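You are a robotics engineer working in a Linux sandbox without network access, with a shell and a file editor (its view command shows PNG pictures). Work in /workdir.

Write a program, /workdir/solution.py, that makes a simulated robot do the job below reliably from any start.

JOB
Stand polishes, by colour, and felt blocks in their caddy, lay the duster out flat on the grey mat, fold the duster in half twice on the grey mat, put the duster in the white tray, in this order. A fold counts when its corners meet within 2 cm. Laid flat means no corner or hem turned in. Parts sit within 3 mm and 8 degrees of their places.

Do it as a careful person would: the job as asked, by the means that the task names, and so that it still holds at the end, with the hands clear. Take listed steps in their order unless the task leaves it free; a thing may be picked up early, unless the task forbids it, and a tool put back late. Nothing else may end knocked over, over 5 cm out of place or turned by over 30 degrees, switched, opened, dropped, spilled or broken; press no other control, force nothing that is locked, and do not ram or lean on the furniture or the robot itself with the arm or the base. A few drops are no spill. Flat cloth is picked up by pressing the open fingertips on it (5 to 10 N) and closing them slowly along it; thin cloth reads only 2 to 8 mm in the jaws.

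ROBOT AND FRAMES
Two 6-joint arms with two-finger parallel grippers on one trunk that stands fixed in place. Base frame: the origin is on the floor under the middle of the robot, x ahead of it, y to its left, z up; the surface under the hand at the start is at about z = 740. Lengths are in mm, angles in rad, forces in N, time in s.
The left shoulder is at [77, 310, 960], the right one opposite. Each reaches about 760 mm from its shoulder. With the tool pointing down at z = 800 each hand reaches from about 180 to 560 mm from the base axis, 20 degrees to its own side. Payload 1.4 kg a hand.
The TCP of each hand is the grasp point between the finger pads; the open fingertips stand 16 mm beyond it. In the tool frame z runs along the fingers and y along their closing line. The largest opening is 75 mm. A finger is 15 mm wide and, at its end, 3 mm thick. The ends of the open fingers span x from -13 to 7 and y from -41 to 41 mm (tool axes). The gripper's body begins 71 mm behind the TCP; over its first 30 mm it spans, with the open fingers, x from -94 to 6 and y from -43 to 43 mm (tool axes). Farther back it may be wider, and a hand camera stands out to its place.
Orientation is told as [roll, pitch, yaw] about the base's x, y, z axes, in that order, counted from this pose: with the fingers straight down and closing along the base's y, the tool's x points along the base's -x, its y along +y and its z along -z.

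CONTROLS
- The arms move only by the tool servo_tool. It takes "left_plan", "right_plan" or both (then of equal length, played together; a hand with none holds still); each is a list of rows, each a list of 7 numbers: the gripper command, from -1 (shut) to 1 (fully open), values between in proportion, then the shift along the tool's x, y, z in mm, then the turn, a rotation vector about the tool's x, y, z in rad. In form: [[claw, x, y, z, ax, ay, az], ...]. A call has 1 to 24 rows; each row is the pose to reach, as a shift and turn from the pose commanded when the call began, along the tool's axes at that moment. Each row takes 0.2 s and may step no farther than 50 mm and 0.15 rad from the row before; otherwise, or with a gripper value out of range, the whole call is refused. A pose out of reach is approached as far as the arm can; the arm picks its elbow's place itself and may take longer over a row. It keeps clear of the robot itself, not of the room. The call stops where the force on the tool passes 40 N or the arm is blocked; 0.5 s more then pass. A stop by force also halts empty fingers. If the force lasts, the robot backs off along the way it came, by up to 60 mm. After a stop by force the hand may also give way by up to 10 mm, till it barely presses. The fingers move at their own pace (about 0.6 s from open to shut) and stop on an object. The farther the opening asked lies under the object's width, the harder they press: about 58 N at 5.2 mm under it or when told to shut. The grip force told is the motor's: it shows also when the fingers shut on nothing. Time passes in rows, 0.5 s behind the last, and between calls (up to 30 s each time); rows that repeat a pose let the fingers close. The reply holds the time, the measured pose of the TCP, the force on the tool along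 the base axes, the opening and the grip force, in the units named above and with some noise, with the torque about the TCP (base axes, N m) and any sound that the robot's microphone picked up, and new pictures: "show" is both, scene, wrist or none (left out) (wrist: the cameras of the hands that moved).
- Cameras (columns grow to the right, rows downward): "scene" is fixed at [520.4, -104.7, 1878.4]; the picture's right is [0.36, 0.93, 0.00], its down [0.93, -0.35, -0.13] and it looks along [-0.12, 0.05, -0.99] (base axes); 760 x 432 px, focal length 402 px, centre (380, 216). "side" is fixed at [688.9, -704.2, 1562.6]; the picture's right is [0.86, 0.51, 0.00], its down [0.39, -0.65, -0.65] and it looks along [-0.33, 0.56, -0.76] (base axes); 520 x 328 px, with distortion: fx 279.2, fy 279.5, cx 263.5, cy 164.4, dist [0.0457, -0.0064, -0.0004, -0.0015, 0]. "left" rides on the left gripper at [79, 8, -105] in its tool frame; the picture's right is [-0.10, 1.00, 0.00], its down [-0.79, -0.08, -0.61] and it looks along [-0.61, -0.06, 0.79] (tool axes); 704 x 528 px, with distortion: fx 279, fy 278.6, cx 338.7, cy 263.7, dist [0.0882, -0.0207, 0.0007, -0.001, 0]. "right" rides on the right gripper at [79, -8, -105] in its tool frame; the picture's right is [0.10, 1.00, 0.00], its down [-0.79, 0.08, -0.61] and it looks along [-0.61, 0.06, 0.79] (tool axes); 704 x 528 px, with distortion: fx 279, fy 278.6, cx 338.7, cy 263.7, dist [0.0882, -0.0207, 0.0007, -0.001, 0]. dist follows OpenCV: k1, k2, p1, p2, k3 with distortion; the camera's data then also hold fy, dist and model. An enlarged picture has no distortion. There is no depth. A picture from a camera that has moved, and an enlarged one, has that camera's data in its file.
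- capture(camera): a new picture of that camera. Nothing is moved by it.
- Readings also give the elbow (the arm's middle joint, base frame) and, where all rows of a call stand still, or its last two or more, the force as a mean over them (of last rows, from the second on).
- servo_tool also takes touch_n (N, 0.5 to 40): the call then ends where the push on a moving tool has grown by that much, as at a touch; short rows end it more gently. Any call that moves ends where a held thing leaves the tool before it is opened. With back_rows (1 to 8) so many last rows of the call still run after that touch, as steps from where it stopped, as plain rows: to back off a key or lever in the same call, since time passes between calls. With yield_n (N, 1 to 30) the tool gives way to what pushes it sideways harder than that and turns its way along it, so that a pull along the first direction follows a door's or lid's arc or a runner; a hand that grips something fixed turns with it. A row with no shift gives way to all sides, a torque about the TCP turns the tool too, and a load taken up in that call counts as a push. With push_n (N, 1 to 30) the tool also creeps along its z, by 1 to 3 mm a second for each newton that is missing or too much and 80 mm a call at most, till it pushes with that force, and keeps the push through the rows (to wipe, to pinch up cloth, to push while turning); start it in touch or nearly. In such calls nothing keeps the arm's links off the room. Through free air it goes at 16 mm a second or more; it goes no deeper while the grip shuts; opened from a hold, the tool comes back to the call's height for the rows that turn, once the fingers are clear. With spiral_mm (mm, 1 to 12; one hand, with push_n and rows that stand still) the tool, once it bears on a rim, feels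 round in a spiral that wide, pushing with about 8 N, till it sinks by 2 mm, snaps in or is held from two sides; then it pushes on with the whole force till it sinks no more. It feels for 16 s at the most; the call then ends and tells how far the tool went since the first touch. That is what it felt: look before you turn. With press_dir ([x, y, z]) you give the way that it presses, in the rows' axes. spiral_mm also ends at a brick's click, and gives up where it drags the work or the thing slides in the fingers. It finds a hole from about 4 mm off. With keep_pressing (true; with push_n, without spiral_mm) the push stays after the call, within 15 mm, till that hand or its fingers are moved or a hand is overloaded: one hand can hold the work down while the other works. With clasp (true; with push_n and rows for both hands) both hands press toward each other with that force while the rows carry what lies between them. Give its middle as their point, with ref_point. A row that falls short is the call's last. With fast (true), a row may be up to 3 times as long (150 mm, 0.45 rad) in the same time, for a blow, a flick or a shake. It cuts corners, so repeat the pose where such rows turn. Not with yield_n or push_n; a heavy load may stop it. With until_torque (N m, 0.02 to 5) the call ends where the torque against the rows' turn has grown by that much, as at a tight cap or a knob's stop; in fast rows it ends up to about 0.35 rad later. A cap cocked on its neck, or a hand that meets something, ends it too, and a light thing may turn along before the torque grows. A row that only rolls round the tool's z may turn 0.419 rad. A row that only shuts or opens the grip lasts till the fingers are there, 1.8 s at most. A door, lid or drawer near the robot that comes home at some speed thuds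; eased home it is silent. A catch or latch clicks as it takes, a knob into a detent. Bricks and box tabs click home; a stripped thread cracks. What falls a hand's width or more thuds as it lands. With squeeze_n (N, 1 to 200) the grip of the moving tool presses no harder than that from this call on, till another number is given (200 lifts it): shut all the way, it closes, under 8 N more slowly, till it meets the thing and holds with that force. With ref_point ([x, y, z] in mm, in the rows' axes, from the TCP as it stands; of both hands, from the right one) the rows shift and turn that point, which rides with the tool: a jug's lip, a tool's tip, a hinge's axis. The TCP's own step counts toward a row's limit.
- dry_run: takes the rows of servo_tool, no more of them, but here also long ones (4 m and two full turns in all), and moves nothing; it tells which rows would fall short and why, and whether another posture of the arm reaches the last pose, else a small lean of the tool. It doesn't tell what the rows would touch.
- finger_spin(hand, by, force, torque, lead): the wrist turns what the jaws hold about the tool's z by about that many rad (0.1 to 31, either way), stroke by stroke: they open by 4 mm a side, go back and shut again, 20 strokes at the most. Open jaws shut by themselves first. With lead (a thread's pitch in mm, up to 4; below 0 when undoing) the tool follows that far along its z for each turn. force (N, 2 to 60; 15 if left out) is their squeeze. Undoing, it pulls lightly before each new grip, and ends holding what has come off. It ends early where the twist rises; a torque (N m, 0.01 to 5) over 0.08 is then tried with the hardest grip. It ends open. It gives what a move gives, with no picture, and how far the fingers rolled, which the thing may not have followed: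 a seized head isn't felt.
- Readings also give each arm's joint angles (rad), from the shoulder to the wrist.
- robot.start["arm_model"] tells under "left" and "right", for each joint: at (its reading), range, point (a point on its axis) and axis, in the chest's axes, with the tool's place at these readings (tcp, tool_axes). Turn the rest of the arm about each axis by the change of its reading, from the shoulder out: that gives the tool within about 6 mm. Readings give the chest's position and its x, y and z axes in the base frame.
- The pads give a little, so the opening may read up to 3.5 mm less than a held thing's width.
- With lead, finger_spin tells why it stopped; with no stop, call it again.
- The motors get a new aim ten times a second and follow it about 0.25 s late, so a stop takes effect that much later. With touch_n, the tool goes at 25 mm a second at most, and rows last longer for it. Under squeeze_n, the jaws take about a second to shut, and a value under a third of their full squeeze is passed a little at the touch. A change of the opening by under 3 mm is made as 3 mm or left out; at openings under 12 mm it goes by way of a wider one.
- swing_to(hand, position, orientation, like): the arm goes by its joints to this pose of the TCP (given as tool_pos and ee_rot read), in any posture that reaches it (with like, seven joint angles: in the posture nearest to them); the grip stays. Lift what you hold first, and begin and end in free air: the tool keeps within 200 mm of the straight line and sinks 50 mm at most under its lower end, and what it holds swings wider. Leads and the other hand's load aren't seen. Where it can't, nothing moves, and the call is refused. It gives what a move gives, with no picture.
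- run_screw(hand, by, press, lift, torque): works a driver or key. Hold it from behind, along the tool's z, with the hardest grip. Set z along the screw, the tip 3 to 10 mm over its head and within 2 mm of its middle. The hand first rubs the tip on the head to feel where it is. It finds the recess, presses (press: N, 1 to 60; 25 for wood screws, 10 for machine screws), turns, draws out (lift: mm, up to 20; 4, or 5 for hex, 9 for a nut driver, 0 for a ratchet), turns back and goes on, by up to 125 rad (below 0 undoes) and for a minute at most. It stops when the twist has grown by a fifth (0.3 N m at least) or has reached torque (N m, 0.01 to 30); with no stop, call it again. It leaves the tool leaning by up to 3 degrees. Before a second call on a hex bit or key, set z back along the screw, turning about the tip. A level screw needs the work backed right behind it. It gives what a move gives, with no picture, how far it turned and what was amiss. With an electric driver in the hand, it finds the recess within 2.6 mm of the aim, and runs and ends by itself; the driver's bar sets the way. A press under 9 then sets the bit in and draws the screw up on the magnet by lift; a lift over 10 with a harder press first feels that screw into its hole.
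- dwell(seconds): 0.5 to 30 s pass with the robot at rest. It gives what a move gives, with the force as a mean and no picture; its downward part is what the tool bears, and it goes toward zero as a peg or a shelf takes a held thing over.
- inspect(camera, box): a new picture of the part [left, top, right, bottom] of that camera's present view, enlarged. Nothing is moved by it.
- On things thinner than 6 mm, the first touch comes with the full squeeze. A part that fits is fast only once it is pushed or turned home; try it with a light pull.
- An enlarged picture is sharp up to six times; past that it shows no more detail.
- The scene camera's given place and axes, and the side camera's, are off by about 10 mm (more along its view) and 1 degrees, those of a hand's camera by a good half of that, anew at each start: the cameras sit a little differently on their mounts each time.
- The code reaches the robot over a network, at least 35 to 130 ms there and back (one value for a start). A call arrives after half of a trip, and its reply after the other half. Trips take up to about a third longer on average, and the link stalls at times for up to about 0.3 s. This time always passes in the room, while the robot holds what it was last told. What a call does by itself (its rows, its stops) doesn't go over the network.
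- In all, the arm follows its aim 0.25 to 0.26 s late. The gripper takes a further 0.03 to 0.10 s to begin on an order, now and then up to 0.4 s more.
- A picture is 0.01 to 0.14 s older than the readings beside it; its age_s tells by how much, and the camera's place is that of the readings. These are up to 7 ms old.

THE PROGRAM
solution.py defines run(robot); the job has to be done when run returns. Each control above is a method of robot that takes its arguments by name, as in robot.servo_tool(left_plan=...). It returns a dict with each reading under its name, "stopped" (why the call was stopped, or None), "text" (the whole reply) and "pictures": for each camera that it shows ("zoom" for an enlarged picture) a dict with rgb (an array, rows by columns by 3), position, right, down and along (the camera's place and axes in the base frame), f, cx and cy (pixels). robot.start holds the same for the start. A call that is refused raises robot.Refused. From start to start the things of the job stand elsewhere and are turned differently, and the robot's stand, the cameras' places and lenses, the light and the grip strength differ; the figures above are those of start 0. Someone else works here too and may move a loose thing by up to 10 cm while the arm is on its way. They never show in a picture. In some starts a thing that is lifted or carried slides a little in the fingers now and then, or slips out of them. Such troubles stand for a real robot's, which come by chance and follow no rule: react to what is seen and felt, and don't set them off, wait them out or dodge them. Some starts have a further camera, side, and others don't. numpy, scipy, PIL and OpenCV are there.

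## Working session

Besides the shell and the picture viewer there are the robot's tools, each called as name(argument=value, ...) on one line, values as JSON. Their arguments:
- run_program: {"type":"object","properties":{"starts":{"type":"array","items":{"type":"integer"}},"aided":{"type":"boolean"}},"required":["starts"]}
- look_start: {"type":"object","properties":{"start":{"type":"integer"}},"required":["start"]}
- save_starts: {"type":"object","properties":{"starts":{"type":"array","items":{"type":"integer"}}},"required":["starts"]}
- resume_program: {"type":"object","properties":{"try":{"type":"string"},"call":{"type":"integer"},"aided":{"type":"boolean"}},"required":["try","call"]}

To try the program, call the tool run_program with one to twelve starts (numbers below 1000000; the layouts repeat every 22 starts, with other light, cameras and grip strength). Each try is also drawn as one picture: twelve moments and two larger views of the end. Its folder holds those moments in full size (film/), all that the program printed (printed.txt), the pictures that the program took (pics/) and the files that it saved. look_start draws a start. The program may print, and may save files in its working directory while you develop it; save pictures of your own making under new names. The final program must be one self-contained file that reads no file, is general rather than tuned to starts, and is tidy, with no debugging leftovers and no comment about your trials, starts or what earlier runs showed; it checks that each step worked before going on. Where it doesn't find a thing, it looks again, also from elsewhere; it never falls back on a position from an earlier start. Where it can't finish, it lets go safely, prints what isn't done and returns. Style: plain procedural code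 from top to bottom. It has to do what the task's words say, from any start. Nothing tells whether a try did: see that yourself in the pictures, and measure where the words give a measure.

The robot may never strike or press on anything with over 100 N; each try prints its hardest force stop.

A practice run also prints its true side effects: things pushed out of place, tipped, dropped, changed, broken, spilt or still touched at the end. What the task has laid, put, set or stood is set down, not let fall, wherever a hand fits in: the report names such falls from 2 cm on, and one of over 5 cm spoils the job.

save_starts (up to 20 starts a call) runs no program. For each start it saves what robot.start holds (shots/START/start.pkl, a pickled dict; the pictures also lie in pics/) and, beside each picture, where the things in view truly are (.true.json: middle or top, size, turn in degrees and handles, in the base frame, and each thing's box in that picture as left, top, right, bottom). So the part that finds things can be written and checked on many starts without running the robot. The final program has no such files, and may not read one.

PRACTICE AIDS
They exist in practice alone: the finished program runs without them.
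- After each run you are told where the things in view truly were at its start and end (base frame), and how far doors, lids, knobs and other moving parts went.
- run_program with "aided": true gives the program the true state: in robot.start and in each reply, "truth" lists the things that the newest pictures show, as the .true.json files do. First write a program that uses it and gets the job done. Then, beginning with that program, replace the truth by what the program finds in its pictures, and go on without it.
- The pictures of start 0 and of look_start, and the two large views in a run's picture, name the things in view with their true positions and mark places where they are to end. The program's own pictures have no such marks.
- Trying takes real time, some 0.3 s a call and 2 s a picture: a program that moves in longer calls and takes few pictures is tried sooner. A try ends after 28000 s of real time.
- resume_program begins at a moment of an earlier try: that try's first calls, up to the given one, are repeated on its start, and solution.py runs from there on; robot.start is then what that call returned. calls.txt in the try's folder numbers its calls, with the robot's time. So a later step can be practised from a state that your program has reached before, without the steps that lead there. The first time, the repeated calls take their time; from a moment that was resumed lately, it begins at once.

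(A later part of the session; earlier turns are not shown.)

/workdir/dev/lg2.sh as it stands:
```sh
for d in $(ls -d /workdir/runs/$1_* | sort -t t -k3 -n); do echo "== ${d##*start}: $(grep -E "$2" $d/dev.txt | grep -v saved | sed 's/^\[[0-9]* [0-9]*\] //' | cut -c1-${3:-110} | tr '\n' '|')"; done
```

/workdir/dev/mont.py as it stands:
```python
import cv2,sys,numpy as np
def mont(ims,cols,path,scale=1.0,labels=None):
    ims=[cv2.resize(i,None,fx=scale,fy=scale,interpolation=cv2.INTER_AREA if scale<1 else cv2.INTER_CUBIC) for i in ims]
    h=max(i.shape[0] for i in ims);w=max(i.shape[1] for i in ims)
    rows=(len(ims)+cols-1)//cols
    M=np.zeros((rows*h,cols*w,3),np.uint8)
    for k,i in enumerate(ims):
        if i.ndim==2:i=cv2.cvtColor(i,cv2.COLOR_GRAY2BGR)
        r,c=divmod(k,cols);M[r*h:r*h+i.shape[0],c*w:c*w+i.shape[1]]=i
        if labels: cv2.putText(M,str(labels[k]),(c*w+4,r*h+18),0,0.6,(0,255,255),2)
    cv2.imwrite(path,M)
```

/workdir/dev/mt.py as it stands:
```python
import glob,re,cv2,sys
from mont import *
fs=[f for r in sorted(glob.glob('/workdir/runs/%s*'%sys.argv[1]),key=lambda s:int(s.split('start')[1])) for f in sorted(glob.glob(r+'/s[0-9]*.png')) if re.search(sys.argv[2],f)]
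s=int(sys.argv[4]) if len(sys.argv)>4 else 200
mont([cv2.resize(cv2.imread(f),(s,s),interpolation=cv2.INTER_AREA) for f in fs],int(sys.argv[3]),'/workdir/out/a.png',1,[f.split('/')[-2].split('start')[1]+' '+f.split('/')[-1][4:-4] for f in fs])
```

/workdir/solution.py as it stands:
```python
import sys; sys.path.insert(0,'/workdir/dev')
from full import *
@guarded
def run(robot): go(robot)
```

run_program(starts=[231,228,221,227,232,233,234,235,236,237,238,239], aided=true)

```text
start 231: the program ran to its end; ended at 922 s after 525 calls; force stops 0; side effects: none; picture: runs/130_start231/film.png
truly, at the start (base frame, mm): polish caddy middle [552.0, 415.0, 757.0], turned 69.0 degrees; coarse polish middle [384.0, 261.0, 786.0], turned 53.0 degrees; medium polish middle [501.0, 232.0, 786.0], turned 94.0 degrees; fine polish middle [396.0, 328.0, 786.0], turned -80.0 degrees; felt block middle [312.0, 366.0, 772.0], turned 100.0 degrees; felt block middle [329.0, 229.0, 772.0], turned 177.0 degrees; duster middle [390.0, -365.0, 740.0], its own corners [[238.0, -207.0, 728.0], [237.0, -509.0, 727.0], [537.0, -516.0, 741.0], [538.0, -214.0, 744.0]], 100% lying open; grey mat top [475.0, -30.0, 742.0], turned -90.0 degrees; white tray top [663.0, -352.0, 744.0], turned -90.0 degrees
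truly, at the end (base frame, mm): polish caddy middle [552.0, 415.0, 757.0], turned 70.0 degrees; coarse polish middle [520.0, 330.0, 794.0], turned 123.0 degrees; medium polish middle [538.0, 379.0, 794.0], turned 119.0 degrees; fine polish middle [556.0, 428.0, 794.0], turned -25.0 degrees; felt block middle [573.0, 470.0, 780.0], turned 70.0 degrees; felt block middle [587.0, 507.0, 780.0], turned 69.0 degrees; duster middle [464.0, -9.0, 743.0], its own corners [[321.0, 142.0, 743.0], [296.0, -133.0, 743.0], [598.0, -171.0, 743.0], [617.0, 131.0, 744.0]], 98% lying open; grey mat top [475.0, -30.0, 742.0], turned -90.0 degrees; white tray top [663.0, -352.0, 744.0], turned -90.0 degrees
Stopped: the duster will not lie flat. Not done: lay the duster out and fold it in half; fold it in half again; put it in the tray.

start 228: the program ran to its end; ended at 857 s after 479 calls; force stops 0; side effects: none; picture: runs/130_start228/film.png
truly, at the start (base frame, mm): polish caddy middle [497.0, 359.0, 757.0], turned 98.0 degrees; coarse polish middle [328.0, 359.0, 786.0], turned -107.0 degrees; medium polish middle [319.0, 235.0, 786.0], turned 44.0 degrees; fine polish middle [359.0, 516.0, 786.0], turned -120.0 degrees; felt block middle [269.0, 418.0, 772.0], turned -112.0 degrees; felt block middle [320.0, 301.0, 772.0], turned -92.0 degrees; duster middle [349.0, -304.0, 741.0], its own corners [[199.0, -140.0, 740.0], [188.0, -442.0, 733.0], [490.0, -461.0, 741.0], [502.0, -159.0, 745.0]], 100% lying open; grey mat top [425.0, 20.0, 742.0], turned -90.0 degrees; white tray top [638.0, -335.0, 744.0], turned -91.0 degrees
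truly, at the end (base frame, mm): polish caddy middle [497.0, 359.0, 757.0], turned 98.0 degrees; coarse polish middle [509.0, 269.0, 794.0], turned 171.0 degrees; medium polish middle [502.0, 320.0, 794.0], turned 82.0 degrees; fine polish middle [495.0, 372.0, 794.0], turned -69.0 degrees; felt block middle [489.0, 417.0, 780.0], turned -82.0 degrees; felt block middle [484.0, 456.0, 780.0], turned 98.0 degrees; duster middle [651.0, -333.0, 753.0], its own corners [[731.0, -301.0, 747.0], [655.0, -333.0, 764.0], [708.0, -431.0, 745.0], [705.0, -420.0, 745.0]], 27% lying open; grey mat top [425.0, 20.0, 742.0], turned -90.0 degrees; white tray top [638.0, -335.0, 744.0], turned -91.0 degrees
Stopped: the duster does not lie neatly in the tray. Not done: put it in the tray.

start 221: the program ran to its end; ended at 751 s after 401 calls; force stops 1, the hardest at 40 N; side effects: none; picture: runs/130_start221/film.png
truly, at the start (base frame, mm): polish caddy middle [568.0, 323.0, 757.0], turned -109.0 degrees; coarse polish middle [425.0, 316.0, 786.0], turned 13.0 degrees; medium polish middle [385.0, 208.0, 786.0], turned 0.0 degrees; fine polish middle [366.0, 272.0, 786.0], turned -140.0 degrees; felt block middle [437.0, 439.0, 772.0], turned -112.0 degrees; felt block middle [294.0, 265.0, 772.0], turned 75.0 degrees; duster middle [391.0, -354.0, 740.0], its own corners [[244.0, -189.0, 735.0], [239.0, -490.0, 716.0], [530.0, -512.0, 741.0], [546.0, -211.0, 745.0]], 100% lying open; grey mat top [475.0, -30.0, 742.0], turned -90.0 degrees; white tray top [661.0, -379.0, 744.0], turned -86.0 degrees; tray middle [661.0, -379.0, 752.0], turned -86.0 degrees
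truly, at the end (base frame, mm): polish caddy middle [567.0, 322.0, 757.0], turned -109.0 degrees; coarse polish middle [596.0, 409.0, 794.0], turned 69.0 degrees; medium polish middle [579.0, 359.0, 794.0], turned 40.0 degrees; fine polish middle [562.0, 311.0, 794.0], turned -69.0 degrees; felt block middle [535.0, 229.0, 780.0], turned -109.0 degrees; felt block middle [548.0, 267.0, 780.0], turned 71.0 degrees; duster middle [651.0, -374.0, 749.0], its own corners [[730.0, -312.0, 745.0], [711.0, -297.0, 748.0], [718.0, -286.0, 745.0], [691.0, -281.0, 746.0]], 28% lying open; grey mat top [475.0, -30.0, 742.0], turned -90.0 degrees; white tray top [661.0, -379.0, 744.0], turned -86.0 degrees
Done: the caddy is stocked and the duster lies in the tray, folded twice.

start 227: the program ran to its end; ended at 777 s after 418 calls; force stops 0; side effects: none; picture: runs/130_start227/film.png
truly, at the start (base frame, mm): polish caddy middle [581.0, 479.0, 757.0], turned -109.0 degrees; coarse polish middle [408.0, 454.0, 786.0], turned 50.0 degrees; medium polish middle [449.0, 345.0, 786.0], turned 28.0 degrees; fine polish middle [425.0, 568.0, 786.0], turned 168.0 degrees; felt block middle [321.0, 576.0, 772.0], turned 9.0 degrees; felt block middle [315.0, 399.0, 772.0], turned 22.0 degrees; duster middle [399.0, -238.0, 742.0], its own corners [[263.0, -64.0, 743.0], [237.0, -363.0, 718.0], [529.0, -403.0, 741.0], [562.0, -117.0, 741.0]], 100% lying open; grey mat top [475.0, 120.0, 742.0], turned -90.0 degrees; white tray top [671.0, -224.0, 744.0], turned -64.0 degrees
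truly, at the end (base frame, mm): polish caddy middle [580.0, 480.0, 757.0], turned -109.0 degrees; coarse polish middle [611.0, 566.0, 794.0], turned 76.0 degrees; medium polish middle [593.0, 517.0, 794.0], turned 54.0 degrees; fine polish middle [575.0, 467.0, 794.0], turned 178.0 degrees; felt block middle [548.0, 387.0, 780.0], turned 70.0 degrees; felt block middle [560.0, 424.0, 780.0], turned 71.0 degrees; duster middle [669.0, -228.0, 749.0], its own corners [[723.0, -139.0, 745.0], [695.0, -149.0, 750.0], [699.0, -128.0, 747.0], [710.0, -123.0, 746.0]], 29% lying open; grey mat top [475.0, 120.0, 742.0], turned -90.0 degrees; white tray top [671.0, -224.0, 744.0], turned -64.0 degrees
Done: the caddy is stocked and the duster lies in the tray, folded twice.

start 232: the program ran to its end; ended at 751 s after 416 calls; force stops 0; side effects: none; picture: runs/130_start232/film.png
truly, at the start (base frame, mm): polish caddy middle [548.0, 407.0, 757.0], turned -71.0 degrees; coarse polish middle [391.0, 434.0, 786.0], turned -1.0 degrees; medium polish middle [425.0, 336.0, 786.0], turned -2.0 degrees; fine polish middle [349.0, 525.0, 786.0], turned 107.0 degrees; felt block middle [331.0, 448.0, 772.0], turned -45.0 degrees; felt block middle [317.0, 318.0, 772.0], turned -69.0 degrees; duster middle [405.0, -294.0, 741.0], its own corners [[261.0, -125.0, 741.0], [238.0, -426.0, 735.0], [540.0, -456.0, 741.0], [563.0, -155.0, 742.0]], 100% lying open; grey mat top [475.0, 70.0, 742.0], turned -90.0 degrees; white tray top [688.0, -273.0, 744.0], turned -81.0 degrees
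truly, at the end (base frame, mm): polish caddy middle [548.0, 407.0, 757.0], turned -71.0 degrees; coarse polish middle [518.0, 493.0, 794.0], turned 77.0 degrees; medium polish middle [534.0, 444.0, 794.0], turned 17.0 degrees; fine polish middle [551.0, 394.0, 794.0], turned 21.0 degrees; felt block middle [580.0, 315.0, 780.0], turned 109.0 degrees; felt block middle [568.0, 351.0, 780.0], turned -71.0 degrees; duster middle [685.0, -275.0, 749.0], its own corners [[728.0, -181.0, 745.0], [741.0, -218.0, 750.0], [749.0, -186.0, 747.0], [749.0, -183.0, 745.0]], 29% lying open; grey mat top [475.0, 70.0, 742.0], turned -90.0 degrees; white tray top [688.0, -273.0, 744.0], turned -81.0 degrees
Done: the caddy is stocked and the duster lies in the tray, folded twice.

start 233: the program ran to its end; ended at 884 s after 488 calls; force stops 0; side effects: none; picture: runs/130_start233/film.png
truly, at the start (base frame, mm): polish caddy middle [567.0, 471.0, 757.0], turned -22.0 degrees; coarse polish middle [391.0, 424.0, 786.0], turned -89.0 degrees; medium polish middle [312.0, 363.0, 786.0], turned 55.0 degrees; fine polish middle [367.0, 517.0, 786.0], turned 176.0 degrees; felt block middle [309.0, 620.0, 772.0], turned -163.0 degrees; felt block middle [398.0, 362.0, 772.0], turned -94.0 degrees; duster middle [399.0, -208.0, 741.0], its own corners [[242.0, -52.0, 737.0], [244.0, -354.0, 738.0], [547.0, -358.0, 741.0], [545.0, -56.0, 746.0]], 100% lying open; grey mat top [475.0, 120.0, 742.0], turned -90.0 degrees; white tray top [679.0, -205.0, 744.0], turned -79.0 degrees
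truly, at the end (base frame, mm): polish caddy middle [566.0, 471.0, 757.0], turned -23.0 degrees; coarse polish middle [481.0, 506.0, 794.0], turned -128.0 degrees; medium polish middle [529.0, 485.0, 794.0], turned 17.0 degrees; fine polish middle [577.0, 465.0, 794.0], turned 138.0 degrees; felt block middle [657.0, 433.0, 780.0], turned 157.0 degrees; felt block middle [621.0, 448.0, 780.0], turned 157.0 degrees; duster middle [679.0, -206.0, 752.0], its own corners [[743.0, -122.0, 745.0], [725.0, -128.0, 750.0], [721.0, -117.0, 749.0], [726.0, -119.0, 748.0]], 26% lying open; grey mat top [475.0, 120.0, 742.0], turned -90.0 degrees; white tray top [679.0, -205.0, 744.0], turned -79.0 degrees
Done: the caddy is stocked and the duster lies in the tray, folded twice.

start 234: the program ran to its end; ended at 804 s after 450 calls; force stops 0; side effects: none; picture: runs/130_start234/film.png
truly, at the start (base frame, mm): polish caddy middle [530.0, 410.0, 757.0], turned -67.0 degrees; coarse polish middle [292.0, 392.0, 786.0], turned 133.0 degrees; medium polish middle [372.0, 267.0, 786.0], turned -91.0 degrees; fine polish middle [409.0, 440.0, 786.0], turned 66.0 degrees; felt block middle [311.0, 461.0, 772.0], turned -90.0 degrees; felt block middle [391.0, 322.0, 772.0], turned 77.0 degrees; duster middle [358.0, -376.0, 741.0], its own corners [[195.0, -225.0, 741.0], [207.0, -527.0, 741.0], [511.0, -521.0, 741.0], [499.0, -219.0, 742.0]], 100% lying open; grey mat top [425.0, 20.0, 742.0], turned -90.0 degrees; white tray top [633.0, -304.0, 744.0], turned -93.0 degrees; tray middle [633.0, -304.0, 752.0], turned -93.0 degrees
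truly, at the end (base frame, mm): polish caddy middle [529.0, 410.0, 757.0], turned -67.0 degrees; coarse polish middle [494.0, 494.0, 794.0], turned 148.0 degrees; medium polish middle [514.0, 447.0, 794.0], turned -53.0 degrees; fine polish middle [534.0, 398.0, 794.0], turned -2.0 degrees; felt block middle [568.0, 320.0, 780.0], turned 113.0 degrees; felt block middle [552.0, 356.0, 780.0], turned 113.0 degrees; duster middle [624.0, -311.0, 749.0], its own corners [[682.0, -227.0, 745.0], [673.0, -246.0, 751.0], [682.0, -229.0, 750.0], [702.0, -226.0, 747.0]], 29% lying open; grey mat top [425.0, 20.0, 742.0], turned -90.0 degrees; white tray top [633.0, -304.0, 744.0], turned -93.0 degrees
Done: the caddy is stocked and the duster lies in the tray, folded twice.

start 235: the program ran to its end; ended at 688 s after 390 calls; force stops 0; side effects: none; picture: runs/130_start235/film.png
truly, at the start (base frame, mm): polish caddy middle [541.0, 361.0, 757.0], turned 87.0 degrees; coarse polish middle [432.0, 414.0, 786.0], turned -63.0 degrees; medium polish middle [353.0, 265.0, 786.0], turned 44.0 degrees; fine polish middle [367.0, 396.0, 786.0], turned 45.0 degrees; felt block middle [357.0, 524.0, 772.0], turned 155.0 degrees; felt block middle [280.0, 295.0, 772.0], turned 79.0 degrees; duster middle [352.0, -344.0, 741.0], its own corners [[195.0, -187.0, 740.0], [196.0, -489.0, 740.0], [500.0, -494.0, 741.0], [499.0, -192.0, 742.0]], 100% lying open; grey mat top [425.0, 20.0, 742.0], turned -90.0 degrees; white tray top [654.0, -319.0, 744.0], turned -93.0 degrees
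truly, at the end (base frame, mm): polish caddy middle [541.0, 361.0, 757.0], turned 87.0 degrees; coarse polish middle [536.0, 270.0, 794.0], turned -140.0 degrees; medium polish middle [539.0, 322.0, 794.0], turned 56.0 degrees; fine polish middle [542.0, 373.0, 794.0], turned 100.0 degrees; felt block middle [544.0, 419.0, 780.0], turned -93.0 degrees; felt block middle [547.0, 458.0, 780.0], turned -93.0 degrees; duster middle [656.0, -311.0, 751.0], its own corners [[730.0, -239.0, 745.0], [708.0, -262.0, 750.0], [719.0, -246.0, 749.0], [752.0, -236.0, 745.0]], 31% lying open; grey mat top [425.0, 20.0, 742.0], turned -90.0 degrees; white tray top [654.0, -319.0, 744.0], turned -93.0 degrees
Done: the caddy is stocked and the duster lies in the tray, folded twice.

start 236: the program ran to its end; ended at 787 s after 428 calls; force stops 0; side effects: none; picture: runs/130_start236/film.png
truly, at the start (base frame, mm): polish caddy middle [532.0, 384.0, 757.0], turned -87.0 degrees; coarse polish middle [416.0, 338.0, 786.0], turned 100.0 degrees; medium polish middle [412.0, 267.0, 786.0], turned 71.0 degrees; fine polish middle [465.0, 550.0, 786.0], turned 46.0 degrees; felt block middle [344.0, 400.0, 772.0], turned -5.0 degrees; felt block middle [249.0, 352.0, 772.0], turned 44.0 degrees; duster middle [346.0, -309.0, 741.0], its own corners [[185.0, -161.0, 726.0], [198.0, -463.0, 741.0], [502.0, -451.0, 741.0], [484.0, -150.0, 746.0]], 100% lying open; grey mat top [425.0, 20.0, 742.0], turned -90.0 degrees; white tray top [610.0, -291.0, 744.0], turned -83.0 degrees; tray middle [610.0, -291.0, 752.0], turned -83.0 degrees
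truly, at the end (base frame, mm): polish caddy middle [532.0, 384.0, 757.0], turned -87.0 degrees; coarse polish middle [527.0, 475.0, 794.0], turned 178.0 degrees; medium polish middle [530.0, 423.0, 794.0], turned 90.0 degrees; fine polish middle [534.0, 371.0, 794.0], turned -53.0 degrees; felt block middle [536.0, 324.0, 780.0], turned 93.0 degrees; felt block middle [538.0, 286.0, 780.0], turned -87.0 degrees; duster middle [601.0, -298.0, 753.0], its own corners [[646.0, -216.0, 745.0], [643.0, -221.0, 750.0], [643.0, -210.0, 747.0], [660.0, -210.0, 748.0]], 27% lying open; grey mat top [425.0, 20.0, 742.0], turned -90.0 degrees; white tray top [610.0, -291.0, 744.0], turned -83.0 degrees
Done: the caddy is stocked and the duster lies in the tray, folded twice.

start 237: the program ran to its end; ended at 690 s after 375 calls; force stops 0; side effects: none; picture: runs/130_start237/film.png
truly, at the start (base frame, mm): polish caddy middle [547.0, 505.0, 757.0], turned -78.0 degrees; coarse polish middle [371.0, 515.0, 786.0], turned 88.0 degrees; medium polish middle [374.0, 378.0, 786.0], turned -178.0 degrees; fine polish middle [378.0, 587.0, 786.0], turned -29.0 degrees; felt block middle [310.0, 519.0, 772.0], turned -108.0 degrees; felt block middle [445.0, 428.0, 772.0], turned -136.0 degrees; duster middle [393.0, -177.0, 740.0], its own corners [[241.0, -16.0, 735.0], [237.0, -318.0, 727.0], [537.0, -331.0, 741.0], [543.0, -30.0, 742.0]], 100% lying open; grey mat top [475.0, 170.0, 742.0], turned -90.0 degrees; white tray top [660.0, -178.0, 744.0], turned -83.0 degrees
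truly, at the end (base frame, mm): polish caddy middle [547.0, 505.0, 757.0], turned -78.0 degrees; coarse polish middle [527.0, 594.0, 794.0], turned 39.0 degrees; medium polish middle [538.0, 543.0, 794.0], turned -167.0 degrees; fine polish middle [549.0, 493.0, 794.0], turned 18.0 degrees; felt block middle [559.0, 448.0, 780.0], turned -78.0 degrees; felt block middle [568.0, 409.0, 780.0], turned -78.0 degrees; duster middle [398.0, 114.0, 747.0], its own corners [[472.0, 65.0, 743.0], [466.0, 37.0, 745.0], [476.0, 28.0, 743.0], [478.0, 68.0, 744.0]], 31% lying open; grey mat top [475.0, 170.0, 742.0], turned -90.0 degrees; white tray top [660.0, -178.0, 744.0], turned -83.0 degrees
Stopped: the second fold is askew. Not done: fold it in half again; put it in the tray.

start 238: the program ran to its end; ended at 1121 s after 603 calls; force stops 0; side effects: none; picture: runs/130_start238/film.png
truly, at the start (base frame, mm): polish caddy middle [598.0, 387.0, 757.0], turned -85.0 degrees; coarse polish middle [466.0, 411.0, 786.0], turned -77.0 degrees; medium polish middle [405.0, 300.0, 786.0], turned 83.0 degrees; fine polish middle [352.0, 486.0, 786.0], turned -5.0 degrees; felt block middle [362.0, 367.0, 772.0], turned 119.0 degrees; felt block middle [344.0, 255.0, 772.0], turned -66.0 degrees; duster middle [389.0, -354.0, 740.0], its own corners [[240.0, -191.0, 733.0], [240.0, -492.0, 715.0], [530.0, -511.0, 741.0], [542.0, -209.0, 742.0]], 100% lying open; grey mat top [475.0, 20.0, 742.0], turned -90.0 degrees; white tray top [656.0, -315.0, 744.0], turned -89.0 degrees
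truly, at the end (base frame, mm): polish caddy middle [596.0, 387.0, 757.0], turned -85.0 degrees; coarse polish middle [589.0, 479.0, 794.0], turned -135.0 degrees; medium polish middle [592.0, 426.0, 794.0], turned 88.0 degrees; fine polish middle [596.0, 375.0, 794.0], turned 14.0 degrees; felt block middle [605.0, 289.0, 780.0], turned 95.0 degrees; felt block middle [601.0, 329.0, 780.0], turned -85.0 degrees; duster middle [428.0, -26.0, 749.0], its own corners [[402.0, -153.0, 743.0], [431.0, -126.0, 743.0], [538.0, -51.0, 747.0], [476.0, -24.0, 743.0]], 34% lying open; grey mat top [475.0, 20.0, 742.0], turned -90.0 degrees; white tray top [656.0, -315.0, 744.0], turned -89.0 degrees
Stopped: the second fold is askew. Not done: fold it in half again; put it in the tray.

start 239: the program ran to its end; ended at 764 s after 439 calls; force stops 0; side effects: none; picture: runs/130_start239/film.png
truly, at the start (base frame, mm): polish caddy middle [536.0, 440.0, 757.0], turned -100.0 degrees; coarse polish middle [416.0, 419.0, 786.0], turned -70.0 degrees; medium polish middle [410.0, 290.0, 786.0], turned -78.0 degrees; fine polish middle [418.0, 546.0, 786.0], turned -127.0 degrees; felt block middle [356.0, 362.0, 772.0], turned 137.0 degrees; felt block middle [311.0, 279.0, 774.0], turned -159.0 degrees; duster middle [394.0, -258.0, 741.0], its own corners [[240.0, -99.0, 734.0], [238.0, -402.0, 732.0], [540.0, -410.0, 741.0], [542.0, -108.0, 746.0]], 100% lying open; grey mat top [475.0, 70.0, 742.0], turned -90.0 degrees; white tray top [653.0, -279.0, 744.0], turned -94.0 degrees
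truly, at the end (base frame, mm): polish caddy middle [535.0, 439.0, 757.0], turned -100.0 degrees; coarse polish middle [550.0, 529.0, 794.0], turned -19.0 degrees; medium polish middle [541.0, 478.0, 794.0], turned -57.0 degrees; fine polish middle [532.0, 426.0, 794.0], turned -77.0 degrees; felt block middle [524.0, 382.0, 780.0], turned 81.0 degrees; felt block middle [517.0, 344.0, 780.0], turned 80.0 degrees; duster middle [644.0, -294.0, 751.0], its own corners [[721.0, -223.0, 745.0], [711.0, -236.0, 751.0], [711.0, -221.0, 750.0], [718.0, -221.0, 750.0]], 26% lying open; grey mat top [475.0, 70.0, 742.0], turned -90.0 degrees; white tray top [653.0, -279.0, 744.0], turned -94.0 degrees
Done: the caddy is stocked and the duster lies in the tray, folded twice.
```

```bash
cd /workdir/dev; sh lg2.sh 130 '\] (PARTS|LAY|EMPTY|DIAG|TB0|S |F2|RIM|SL|TR|moves)' 80; cat /workdir/runs/130*/printed.txt | grep -v ^Done
```

```text
== 221: PARTS 346|LAY ldpp 0.980|TB0 [[1, -3], [-11, 3]]|S [1, 2] BF -44,-32 -10,-27 -21,-13 =54 W (1.9, 2.4)|F2 -44,-31 -11,-26 -22,-12 =54|RIM -35,-40 -4,-28 -17,-16 =53|SL  1.9 0.9 0.0 0.0 CL -29,-43 -3,-28 -16,-20 =52 3.8|TR -34,-37 -7,-27 -17,-19 =50 box [[-79, -74], [92, 88]] tray [0, 0]|moves 5|
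== 227: PARTS 339|LAY ldppp 0.947|TB0 [[-4, -3], [-13, 2]]|S [0, 0] BN -21,-5 2,12 0,33 =43 W (3.4, 2.6)|F2 -21,-5 2,12 0,34 =44|RIM -21,-4 1,13 -2,35 =44|SL  2.1 1.1 0.1 0.0 CL -21,-6 1,13 -14,29 =35 2.9|TR -20,-5 0,12 -17,25 =30 box [[-92, -84], [71, 80]] tray [0, 0]|moves 5|
== 228: PARTS 375|LAY ldppp 0.961|TB0 [[7, 0], [-10, 7]]|S [0, 0] BF -28,15 1,-14 7,7 =41 W (1.8, 2.5)|F2 -28,16 2,-14 8,7 =42|RIM 15,29 -14,-3 7,-7 =44|SL  1.7 0.7 0.0 -0.5 -0.2 -0.0 CL 16,9 -9,-4 9,-22 =32 4.3|TR 119,-24 -11,-3 86,52 =132 box [[-97, -103], [95, 53]] tray [0, 0]|moves 6|
== 231: PARTS 328|moves 5|
== 232: PARTS 341|LAY ldpp 0.977|TB0 [[-3, 0], [-13, 3]]|S [1, 1] BF 5,24 0,-1 -11,25 =29 W (2.7, 2.7)|F2 4,24 0,-1 -12,25 =29|RIM 2,20 -1,-1 -14,23 =27|SL  1.7 0.7 0.0 0.0 CL 1,20 -2,0 -32,14 =35 6.1|TR 5,20 -3,0 -33,13 =39 box [[-84, -87], [82, 80]] tray [0, 0]|moves 5|
== 233: PARTS 330|LAY ldp 0.985|TB0 [[-4, -5], [-6, 2]]|EMPTY left|TB0 [[4, -5], [5, 13]]|TB0 [[5, -7], [5, 6]]|S [18, 15] TN -11,-18 7,-2 -1,-6 =23 W (2.3, 3.8)|S [6, 8] TN -1,-13 5,-5 3,-6 =13|F2 -1,-14 6,-5 2,-5 =14|RIM -8,-18 5,2 3,4 =24|SL  1.6 0.6 0.1 0.1 CL -3,-18 2,4 -9,6 =24 3.8|TR -6,-16 3,5 -9,3 =23 box [[-83, -78], [75, 86]] tray [0, 0]|moves 5|
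== 234: PARTS 349|LAY lldpp 0.973|TB0 [[2, -2], [-14, 5]]|S [1, 1] BN 2,26 -2,21 -1,38 =38 W (3.4, 2.6)|F2 1,25 -3,21 -2,38 =38|RIM 1,24 -2,21 -1,38 =38|SL  1.5 0.4 -0.0 CL -4,22 -6,21 -23,30 =37 3.1|TR -2,20 -4,20 -21,28 =35 box [[-93, -90], [79, 97]] tray [0, 0]|moves 6|
== 235: PARTS 339|LAY ldp 0.975|TB0 [[0, -1], [-13, 3]]|S [1, 1] BN -7,24 0,34 -13,40 =42 W (3.8, 2.4)|F2 -8,25 -1,34 -14,39 =42|RIM -3,27 2,34 -11,39 =41|SL  1.5 0.4 0.1 CL 1,27 6,33 -11,39 =41 6.8|TR -4,22 -12,32 -28,43 =51 box [[-74, -95], [91, 80]] tray [0, 0]|moves 5|
== 236: PARTS 356|LAY ldp 0.979|TB0 [[1, -4], [-10, 4]]|EMPTY left|TB0 [[0, -4], [3, 18]]|S [1, 1] BN -1,19 5,14 -1,19 =19 W (2.8, 2.6)|F2 -1,18 5,13 0,18 =18|RIM -3,18 4,17 -2,23 =24|SL  1.6 0.6 0.0 0.0 CL -4,17 2,17 -9,27 =29 6.2|TR -4,15 2,17 -9,18 =20 box [[-89, -71], [74, 99]] tray [0, 0]|moves 5|
== 237: PARTS 333|LAY ldpp 0.975|TB0 [[-2, -2], [-9, 2]]|TB0 [[-5, 1], [-2, 10]]|S [1, 1] BF -6,-4 -4,-41 -14,-32 =41 W (2.2, 2.6)|F2 -6,-3 -3,-40 -12,-31 =40|moves 5|
== 238: PARTS 421|LAY ldpppppppp 0.947|EMPTY right|DIAG right same z 740.5 roll 0.011 w 0.0|DIAG right op48 z 740.3 roll 0.010 w 2.1|DIAG right r+ z 742.1 roll 0.062 w 2.3|DIAG right r- z 741.5 roll -0.043 w 2.1|DIAG right f11 z 740.9 roll 0.005 w 2.5|LAY ppp 0.964|TB0 [[-6, -1], [-5, -3]]|S [3, 1] TN -8,-149 66,5 5,-110 =170 W (3.6, 1.9)|F2 -8,-149 68,4 6,-111 =170|moves 6|
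== 239: PARTS 344|LAY ldppp 0.981|TB0 [[-2, -4], [-9, 1]]|S [6, 6] BN 2,3 -4,4 -20,0 =22 W (3.1, 2.9)|F2 2,4 -5,5 -19,1 =21|RIM 2,1 -3,5 -17,4 =19|SL  1.4 0.4 0.0 CL 0,-2 -3,6 -16,6 =18 5.8|TR -2,-3 0,7 -15,6 =17 box [[-98, -73], [59, 93]] tray [0, 0]|moves 5|
Stopped: the duster does not lie neatly in the tray. Not done: put it in the tray.
Stopped: the duster will not lie flat. Not done: lay the duster out and fold it in half; fold it in half again; put it in the tray.
Stopped: the second fold is askew. Not done: fold it in half again; put it in the tray.
Stopped: the second fold is askew. Not done: fold it in half again; put it in the tray.
```

```bash
cd /workdir/dev; python3 mt.py 130_ '(strip|turned|fold2)' 9 170; sh lg2.sh 130 '\] (TB-|TB\+|TK)' 70
```

```text
== 221: TK r [11, 17] [134, -134] 2.2|TK l [16, 14] [131, -132] 2.7|TB- [[-3, -4], [-3, 0]]|TB+ [[0, -3], [-7, 1]] moved [0, 13]|TK r [16, 23] [130, 123, -119, -123] 2.4|
== 227: TK r [10, 17] [134, -134] 2.2|TK l [16, 14] [131, -133] 2.6|TB- [[-8, -6], [-6, -2]]|TB+ [[-4, -4], [-10, 0]] moved [1, 12]|TK r [14, 16] [130, 133, -135, -125] 2.6|
== 228: TK r [11, 14] [133, -135] 2.5|TK l [19, 13] [126, -133] 2.5|TB- [[-1, -3], [-1, 1]]|TB+ [[4, -2], [-8, 4]] moved [1, 13]|TK r [15, 12] [133, 126, -134, -127] 2.5|
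== 231: 
== 232: TK r [13, 18] [134, -136] 2.3|TK l [16, 18] [130, -126] 2.7|TB- [[-5, -3], [-4, 1]]|TB+ [[-3, 0], [-10, 2]] moved [0, 13]|TK r [14, 18] [132, 135, -135, -119] 2.7|
== 233: TK r [10, 17] [133, -138] 2.6|TK l [16, 13] [129, -131] 2.0|TB- [[-4, -5], [-3, 1]]|TB+ [[-3, -5], [-4, 1]] moved [0, 13]|TK r [10, 13] [128, 132, -138, -138] 4.1|TK r [10, 42] [131, 129, -129, -135] 3.2|TK r [13, 10] [128, 124, -139, -138] 3.8|
== 234: TK r [11, 16] [134, -134] 2.2|TK l [16, 11] [128, -134] 2.8|TB- [[-3, -4], [-4, 1]]|TB+ [[0, -3], [-8, 3]] moved [1, 13]|TK r [8, 12] [132, 134, -134, -130] 2.6|
== 235: TK r [10, 13] [134, -136] 2.2|TK l [16, 11] [129, -134] 2.6|TB- [[-3, -3], [-4, 0]]|TB+ [[-1, -1], [-9, 2]] moved [-1, 13]|TK r [9, 16] [133, 136, -133, -126] 2.4|
== 236: TK r [13, 17] [135, -133] 2.6|TK l [10, 11] [131, -130] 2.0|TB- [[-3, -5], [-3, 1]]|TB+ [[-1, -4], [-6, 2]] moved [0, 12]|TK r [9, 14] [134, 134, -133, -132] 2.6|TK r [8, 16] [134, 134, -129, -131] 4.8|
== 237: TK r [10, 17] [135, -136] 2.2|TK l [18, 15] [127, -132] 2.2|TB- [[-4, -5], [-3, -1]]|TB+ [[-2, -3], [-6, 1]] moved [1, 16]|TK r [7, 31] [130, 134, -119, -113] 2.6|TK r [2, 20] [128, 135, -120, -122] 3.0|
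== 238: TK l [17, 14] [126, -129] 2.5|TK r [24, 25] [123, -132] 2.1|TK l [18, 10] [127, -133] 2.1|TB- [[-6, -1], [-4, -2]]|TB+ [[-6, -1], [-6, -2]] moved [-1, 15]|TK r [14, 24] [136, 128, -149, -135] 1.9|
== 239: TK r [13, 18] [133, -135] 2.2|TK l [17, 16] [129, -128] 2.7|TB- [[-5, -6], [-4, -2]]|TB+ [[-3, -4], [-6, 0]] moved [0, 13]|TK r [26, 21] [122, 134, -129, -120] 2.7|
```

View /workdir/out/a.png

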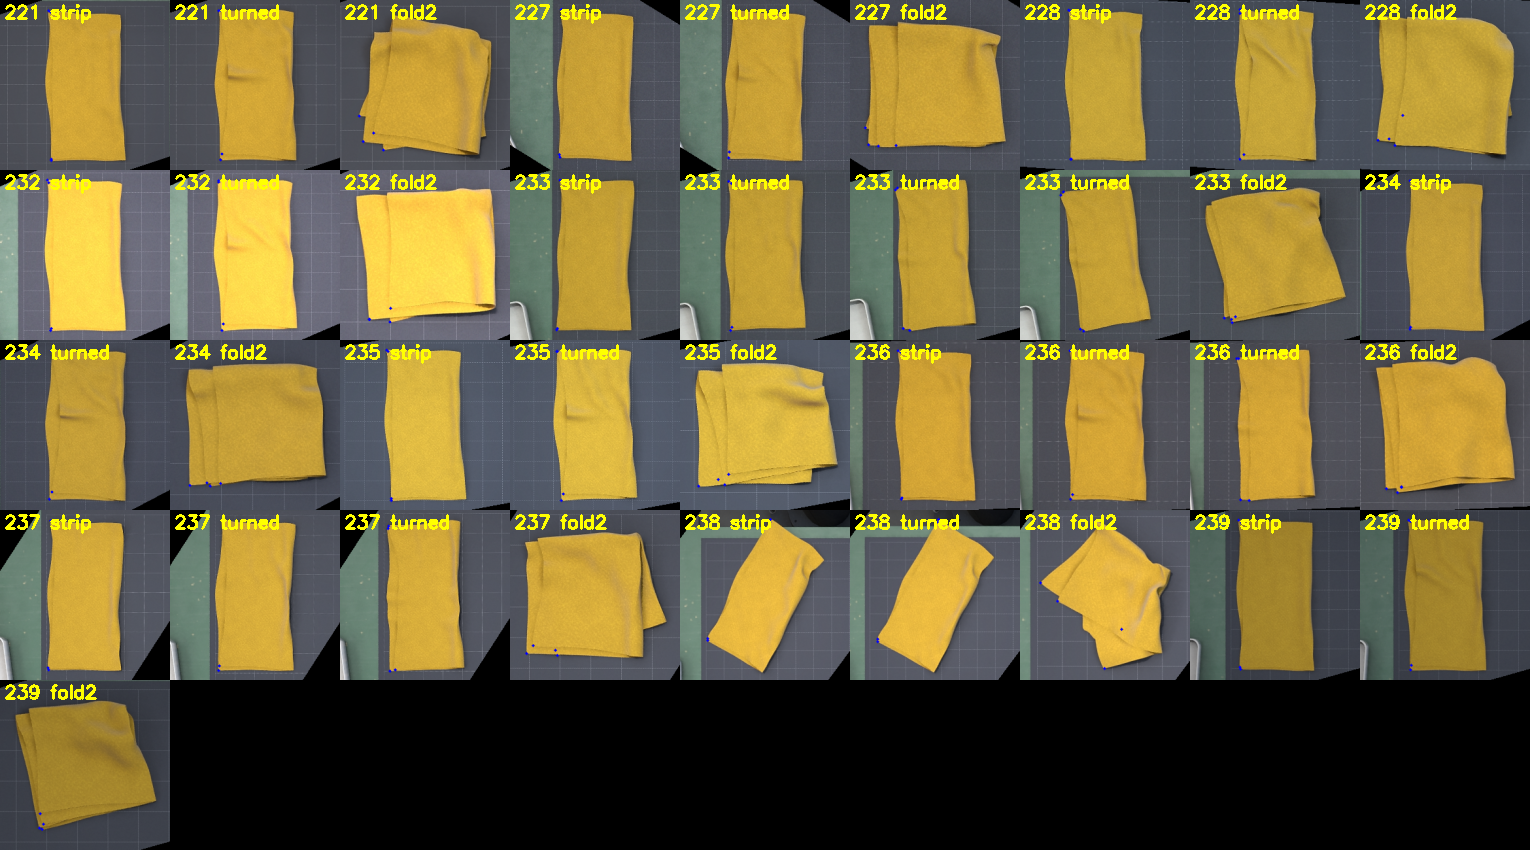

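```bash
cd /workdir/runs; for n in $(seq -w 094 124); do for d in ${n}_*; do [ -d $d ] || continue; k=$(ls -d ${n}_* | wc -l); if [ $k -le 1 ]; then echo "$d: $(grep -vE '^(import|from|@|def run|$)' $d/solution.py | grep -v 'load(' | tr -s ' ' | tr '\n' ' ' | cut -c1-170) => $(grep -E '\] (F2|END)' $d/dev.txt | sed 's/^\[[0-9]* [0-9]*\] //' | cut -c1-48| tr '\n' '|')"; fi; done; done 2>/dev/null | cut -c1-290
```

```text
094_start2: V=[(.3,.3,0,0),(.8,.3,0,10),(.8,.3,30,10),(.5,.3,55,0),(.3,.3,30,0)]  k=slot('b94');cal(robot);LIMIT[0]=1200;step1()  lab5(V,op=[46,38,54][k%3],oi=[10,14][k%2])  TUNE.upd => 
095_start9: V=[(.3,.3,0,0),(.8,.3,0,10),(.8,.3,30,10),(.5,.3,55,0),(.3,.3,30,0)]  k=slot('b94');cal(robot);LIMIT[0]=1200;step1()  lab5(V,op=[46,38,54][k%3],oi=[10,14][k%2])  TUNE.upd => F2 max 24|
097_start8:  => END [[-162, 154], [0, 5], [-17, -7], [-21, -9]] |F2 max 220|
098_start8:  flip(**[dict(d=42,ir=6,tr=.25,tl=.72,skew=.12,F=6),dict(d=45,ir=14,tr=.15,tl=.76,F=8,hh=3)][k])  => END [[-39, 8], [-13, -2], [2, -2], [-9, -8]] z [|F2 max 43|
099_start8:  flip(**[dict(d=42,ir=6,tr=.25,tl=.72,skew=.12,F=6),dict(d=45,ir=14,tr=.15,tl=.76,F=8,hh=3)][k])  => END [[-33, 23], [-7, 11], [2, 0], [-3, -3]] z [1|F2 max 42|
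100_start8:  flip(**[dict(d=42,ir=13,tr=.25,tl=.76,F=7,hh=3,lean=.3,ob=4,il=13),dict(d=38,ir=13,tr=.25,tl=.76,F=7,hh=3,lean=.3,ob=4,il=13)][k])  => END [[19, 39], [68, 33], [55, 16], [53, 14]] z [|F2 max 49|
101_start10:  flip(**[dict(d=42,ir=13,tr=.25,tl=.76,F=7,hh=3,lean=.3,ob=4,il=13),dict(d=38,ir=13,tr=.25,tl=.76,F=7,hh=3,lean=.3,ob=4,il=13)][k])  => 
102_start8:  flip(**[dict(d=48,dl=26,ir=13,tr=.2,tl=.76,F=8,hh=3,lean=.3,ob=4,il=11,zs_=14,zr=13,wide=40),dict(d=50,dl=34,ir=13,tr=.2,tl=.76,F=8,hh=3,lean=.3,ob=4,il=11,zs_=14,zr=13, => END [[-26, 18], [-2, 16], [3, 5], [-3, 4]] z [19|F2 max 32|
103_start10:  flip(**[dict(d=48,dl=26,ir=13,tr=.2,tl=.76,F=8,hh=3,lean=.3,ob=4,il=11,zs_=14,zr=13,wide=40),dict(d=50,dl=34,ir=13,tr=.2,tl=.76,F=8,hh=3,lean=.3,ob=4,il=11,zs_=14,zr=13, => END [[14, 10], [51, 17], [68, 18], [63, 14]] z [|F2 max 54|
104_start8:  cr,cl,ahead,A,org=flip2(dl=[26,34][k])  side='side' in robot.start['pictures'] or k>=0  try: ssnap('open',org+left_of(ahead)*75-ahead*50,95,750)  except Exception: side= => END [[76, 12], [102, 16], [121, 29], [113, 20]] |F2 max 48|
105_start10:  cr,cl,ahead,A,org=flip2(dl=[26,34][k])  side='side' in robot.start['pictures'] or k>=0  try: ssnap('open',org+left_of(ahead)*75-ahead*50,95,750)  except Exception: side= => END [[58, 19], [96, 23], [96, 25], [95, 22]] z [|F2 max 39|
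106_start8:  flip1(ins=[70,40][k])  => END [[-5, 16], [19, 15], [4, 1], [0, -2]] z [14,|F2 max 25|
107_start10:  flip1(ins=[70,40][k])  => END [[-21, 8], [6, 9], [14, 1], [8, -1]] z [21, |F2 max 36|
108_start10:  flipsheet({'right':48,'left':28})  => END [[64, 154], [112, -138], [153, -141], [111, |
109_start8:  cr,cl,ahead,A,org=flip1(ins=[30,40][k],pics=False)  iron2(cl,ahead,A,org,lanes=[(12,50),(25,60)][k])  => END [[-26, 12], [-1, 8], [8, 3], [0, -2]] z [22,|F2 max 35|END [[-19, 17], [7, 14], [11, 6], [5, 2]] z [21,|F2 max 32|
110_start10:  cr,cl,ahead,A,org=flip1(ins=[30,40][k],pics=False)  iron2(cl,ahead,A,org,lanes=[(12,50),(25,60)][k])  => END [[-24, 9], [1, 6], [5, 0], [-2, -2]] z [20, |F2 max 31|END [[-9, 10], [18, 12], [18, 3], [11, 2]] z [19|F2 max 28|
111_start8:  cr,cl,ahead,A,org=flip1(ins=[30,40][k],pics=False)  lowview('low',cr,ahead);iron3(cr,ahead,A,org,lane=[12,30][k],F=[3,6][k]);lowview('low',cr,ahead)  => END [[-40, 17], [4, 9], [7, 4], [2, -1]] z [24, |F2 max 49|END [[-41, 19], [-3, 12], [-8, 6], [-13, 2]] z [|F2 max 39|
112_start10:  cr,cl,ahead,A,org=flip1(ins=[30,40][k],pics=False)  lowview('low',cr,ahead);iron3(cr,ahead,A,org,lane=[12,30][k],F=[3,6][k]);lowview('low',cr,ahead)  => END [[-15, 8], [11, 9], [21, 5], [15, 4]] z [21,|F2 max 36|END [[-11, 11], [12, 9], [12, 6], [6, 4]] z [15,|F2 max 24|
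113_start10:  lab6([('sh',-100,L3(SH),14),('old',-25,OLD,12),('sh2',-130,L3(SH2),14),('shfast',-100,L3(SH),30),('shlean',-100,L3(SH,.8),14),('sh',-100,L3(SH),14)])  => F2 max 14|
115_start5:  square(steps=(0,6,12,18,24))  => END [[7, 5], [-16, -21], [8, 8], [0, 7]] z [1, 1|
118_start10:  kite(oi=10,ci=5,r2=2)  => END 90|
121_start10:  d,ax,A,t=strip();log('TB0',t);S,G=holds(d,ax);hover(G,46);take_ridge(G,46,{'left':9,'right':7})  B=dict(lr=.8,ll=.2);C=dict(lr=.4,ll=.4)  lays(d,S,ax,A,[('low12',-140,LO => F2 -28,-22 5,5 -7,5 =43 W (1.7, 2.2)|
122_start10:  d,ax,A,t=strip();S,G=holds(d,ax);hover(G,46);take_ridge(G,46,{'left':9,'right':7});st3('p',A,'rl')  shift=np.array([STATE['mat'][0,3]-130-d['middle'][0],max(0,STATE['mat => 
123_start10:  ax,A=hang_lay();save('held');pinpull(ax,A,(6,12,18,24))  => END -6,-5 6,-9 -8,-16 =18|
124_start10:  step2();smooth_strip;step3()  => F2 -8,-2 7,3 -1,-8 =16 |
```

```bash
cd /workdir/runs; for n in 114 116 117 119; do d=$(ls -d ${n}_* | head -1); echo "#### $n: $(grep -vE '^(import|from|@|def run|$)' $d/solution.py | tr -s ' ' | tr '\n' ' ' | cut -c1-330)"; (cd /workdir/dev; sh lg2.sh $n '\] (VAR|V |F2)' 60); done; grep -E '\] (p|h|ha|l)[a-z0-9]* R ' 122_start10/dev.txt | cut -c1-170
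```

```text
#### 114:  k=slot('r114');cal(robot);LIMIT[0]=760  step1()  a,b=[(.3,.8),(.8,.3)][k%2]  lab6([('sh2 %.1f'%l,-130,L3(SH2,l),16) for l in (a,a,b,b)]) 
== 1: F2 max 18|
== 2: F2 max 25|
== 4: F2 max 14|
== 5: F2 max 41|
== 9: F2 max 24|
== 11: F2 max 19|
== 12: F2 max 34|
== 13: F2 max 17|
== 15: F2 max 21|
== 17: F2 max 31|
#### 116:  k=slot('r116');TUNE['ci']=[3.5,6][k%2];LIMIT[0]=800  cal(robot);log('ci',TUNE['ci']);step1();step2();step3() 
== 1: F2 [[0, -2], [-7, -10], [8, 6], [-1, 5]] W (1.8, 3.9) max 21|
== 2: F2 [[8, -12], [-11, 31], [4, -21], [-2, 2]] W (2.3, 2.7) max|
== 4: F2 [[0, 0], [-5, -5], [8, 7], [-4, -1]] W (1.7, 3.2) max 17|
== 5: F2 [[3, -2], [-6, -4], [10, 7], [-6, 0]] W (2.0, 3.1) max 19|
== 9: F2 [[-11, -4], [-18, -17], [27, 17], [2, 4]] W (2.1, 2.3) ma|
== 11: F2 [[-6, 77], [-28, -75], [53, 52], [-19, -54]] W (1.7, 2.9)|
== 12: F2 [[3, 7], [-6, -10], [6, 4], [-3, -2]] W (4.1, 3.3) max 19|
== 13: F2 [[1, 6], [-7, -12], [9, 8], [-2, -2]] W (1.8, 3.1) max 26|
== 15: 
== 17: F2 [[13, 9], [-16, 5], [15, -7], [-12, -7]] W (2.0, 2.4) max|
#### 117:  k=slot('r117');LIMIT[0]=620  V=[('base',{}),('dl',dict(lr=.8,ll=.2)),('drift',dict(drift=-30)),('dz',dict(dz=20)),('pull',dict(pull=4))]  V=V[k%5:]+V[:k%5]  cal(robot);oi=[12,18][k%2];log('oi',oi);step1();lab7(V,oi=oi,ci=4.5,r2=2.5,l2=2.5) 
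== 0: F2 [[4, -7], [0, -14], [8, 13], [-11, 8]] W (2.8, 2.8) max 2|
== 3: 
== 6: F2 [[0, -11], [-4, -20], [3, 8], [2, 22]] W (3.1, 2.7) max 4|
== 7: 
== 8: 
== 10: F2 [[3, -1], [1, 6], [5, 0], [-8, -4]] W (1.7, 3.4) max 13|
== 14: F2 [[8, 7], [-21, -23], [11, 14], [2, 2]] W (3.0, 3.4) max 4|
== 15: F2 [[2, 0], [-6, -6], [7, 5], [-3, 1]] W (2.4, 4.1) max 17|
== 16: F2 [[2, -5], [-3, -13], [4, 6], [-3, 11]] W (2.7, 3.7) max 2|
== 18: F2 [[-14, -10], [-4, 7], [18, 11], [0, -8]] W (3.6, 3.0) max|
#### 119:  k=slot('r119');TUNE['l1']=[.7,1.0][k%2];TUNE['e1']=[50,20][k%2];LIMIT[0]=640  cal(robot);log('l1',TUNE['l1']);step1();step2();step3() 
== 0: F2 [[6, 4], [-4, -7], [8, 9], [-11, -7]] W (2.0, 2.8) max 25|
== 2: 
== 3: F2 [[-9, 32], [-14, -87], [34, 137], [-11, -81]] W (3.8, 2.5|
== 6: F2 [[-1, -1], [-5, -11], [5, 3], [1, 10]] W (3.1, 2.9) max 2|
== 8: F2 [[-1, -16], [0, -29], [9, 26], [-7, 19]] W (2.9, 3.6) max|
== 9: F2 [[3, -2], [-1, -18], [1, 13], [-3, 7]] W (2.1, 2.7) max 3|
== 11: F2 [[7, 10], [-11, -16], [18, 15], [-14, -9]] W (1.7, 2.5) m|
== 16: F2 [[4, 0], [1, 1], [9, 8], [-14, -9]] W (1.7, 3.4) max 28|
== 17: F2 [[5, 16], [-26, -6], [13, 0], [8, -11]] W (2.4, 3.9) max |
== 18: F2 [[2, -2], [-7, -14], [4, 12], [1, 5]] W (1.8, 3.0) max 28|
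[147 255] p R [134, 138, 136, 130] L [179, 185, 185, 183] -133,-11,-14 -136,-16,-13 135,-7,-14 129,-10,-13 gap 113 W 1.7 2.8
```

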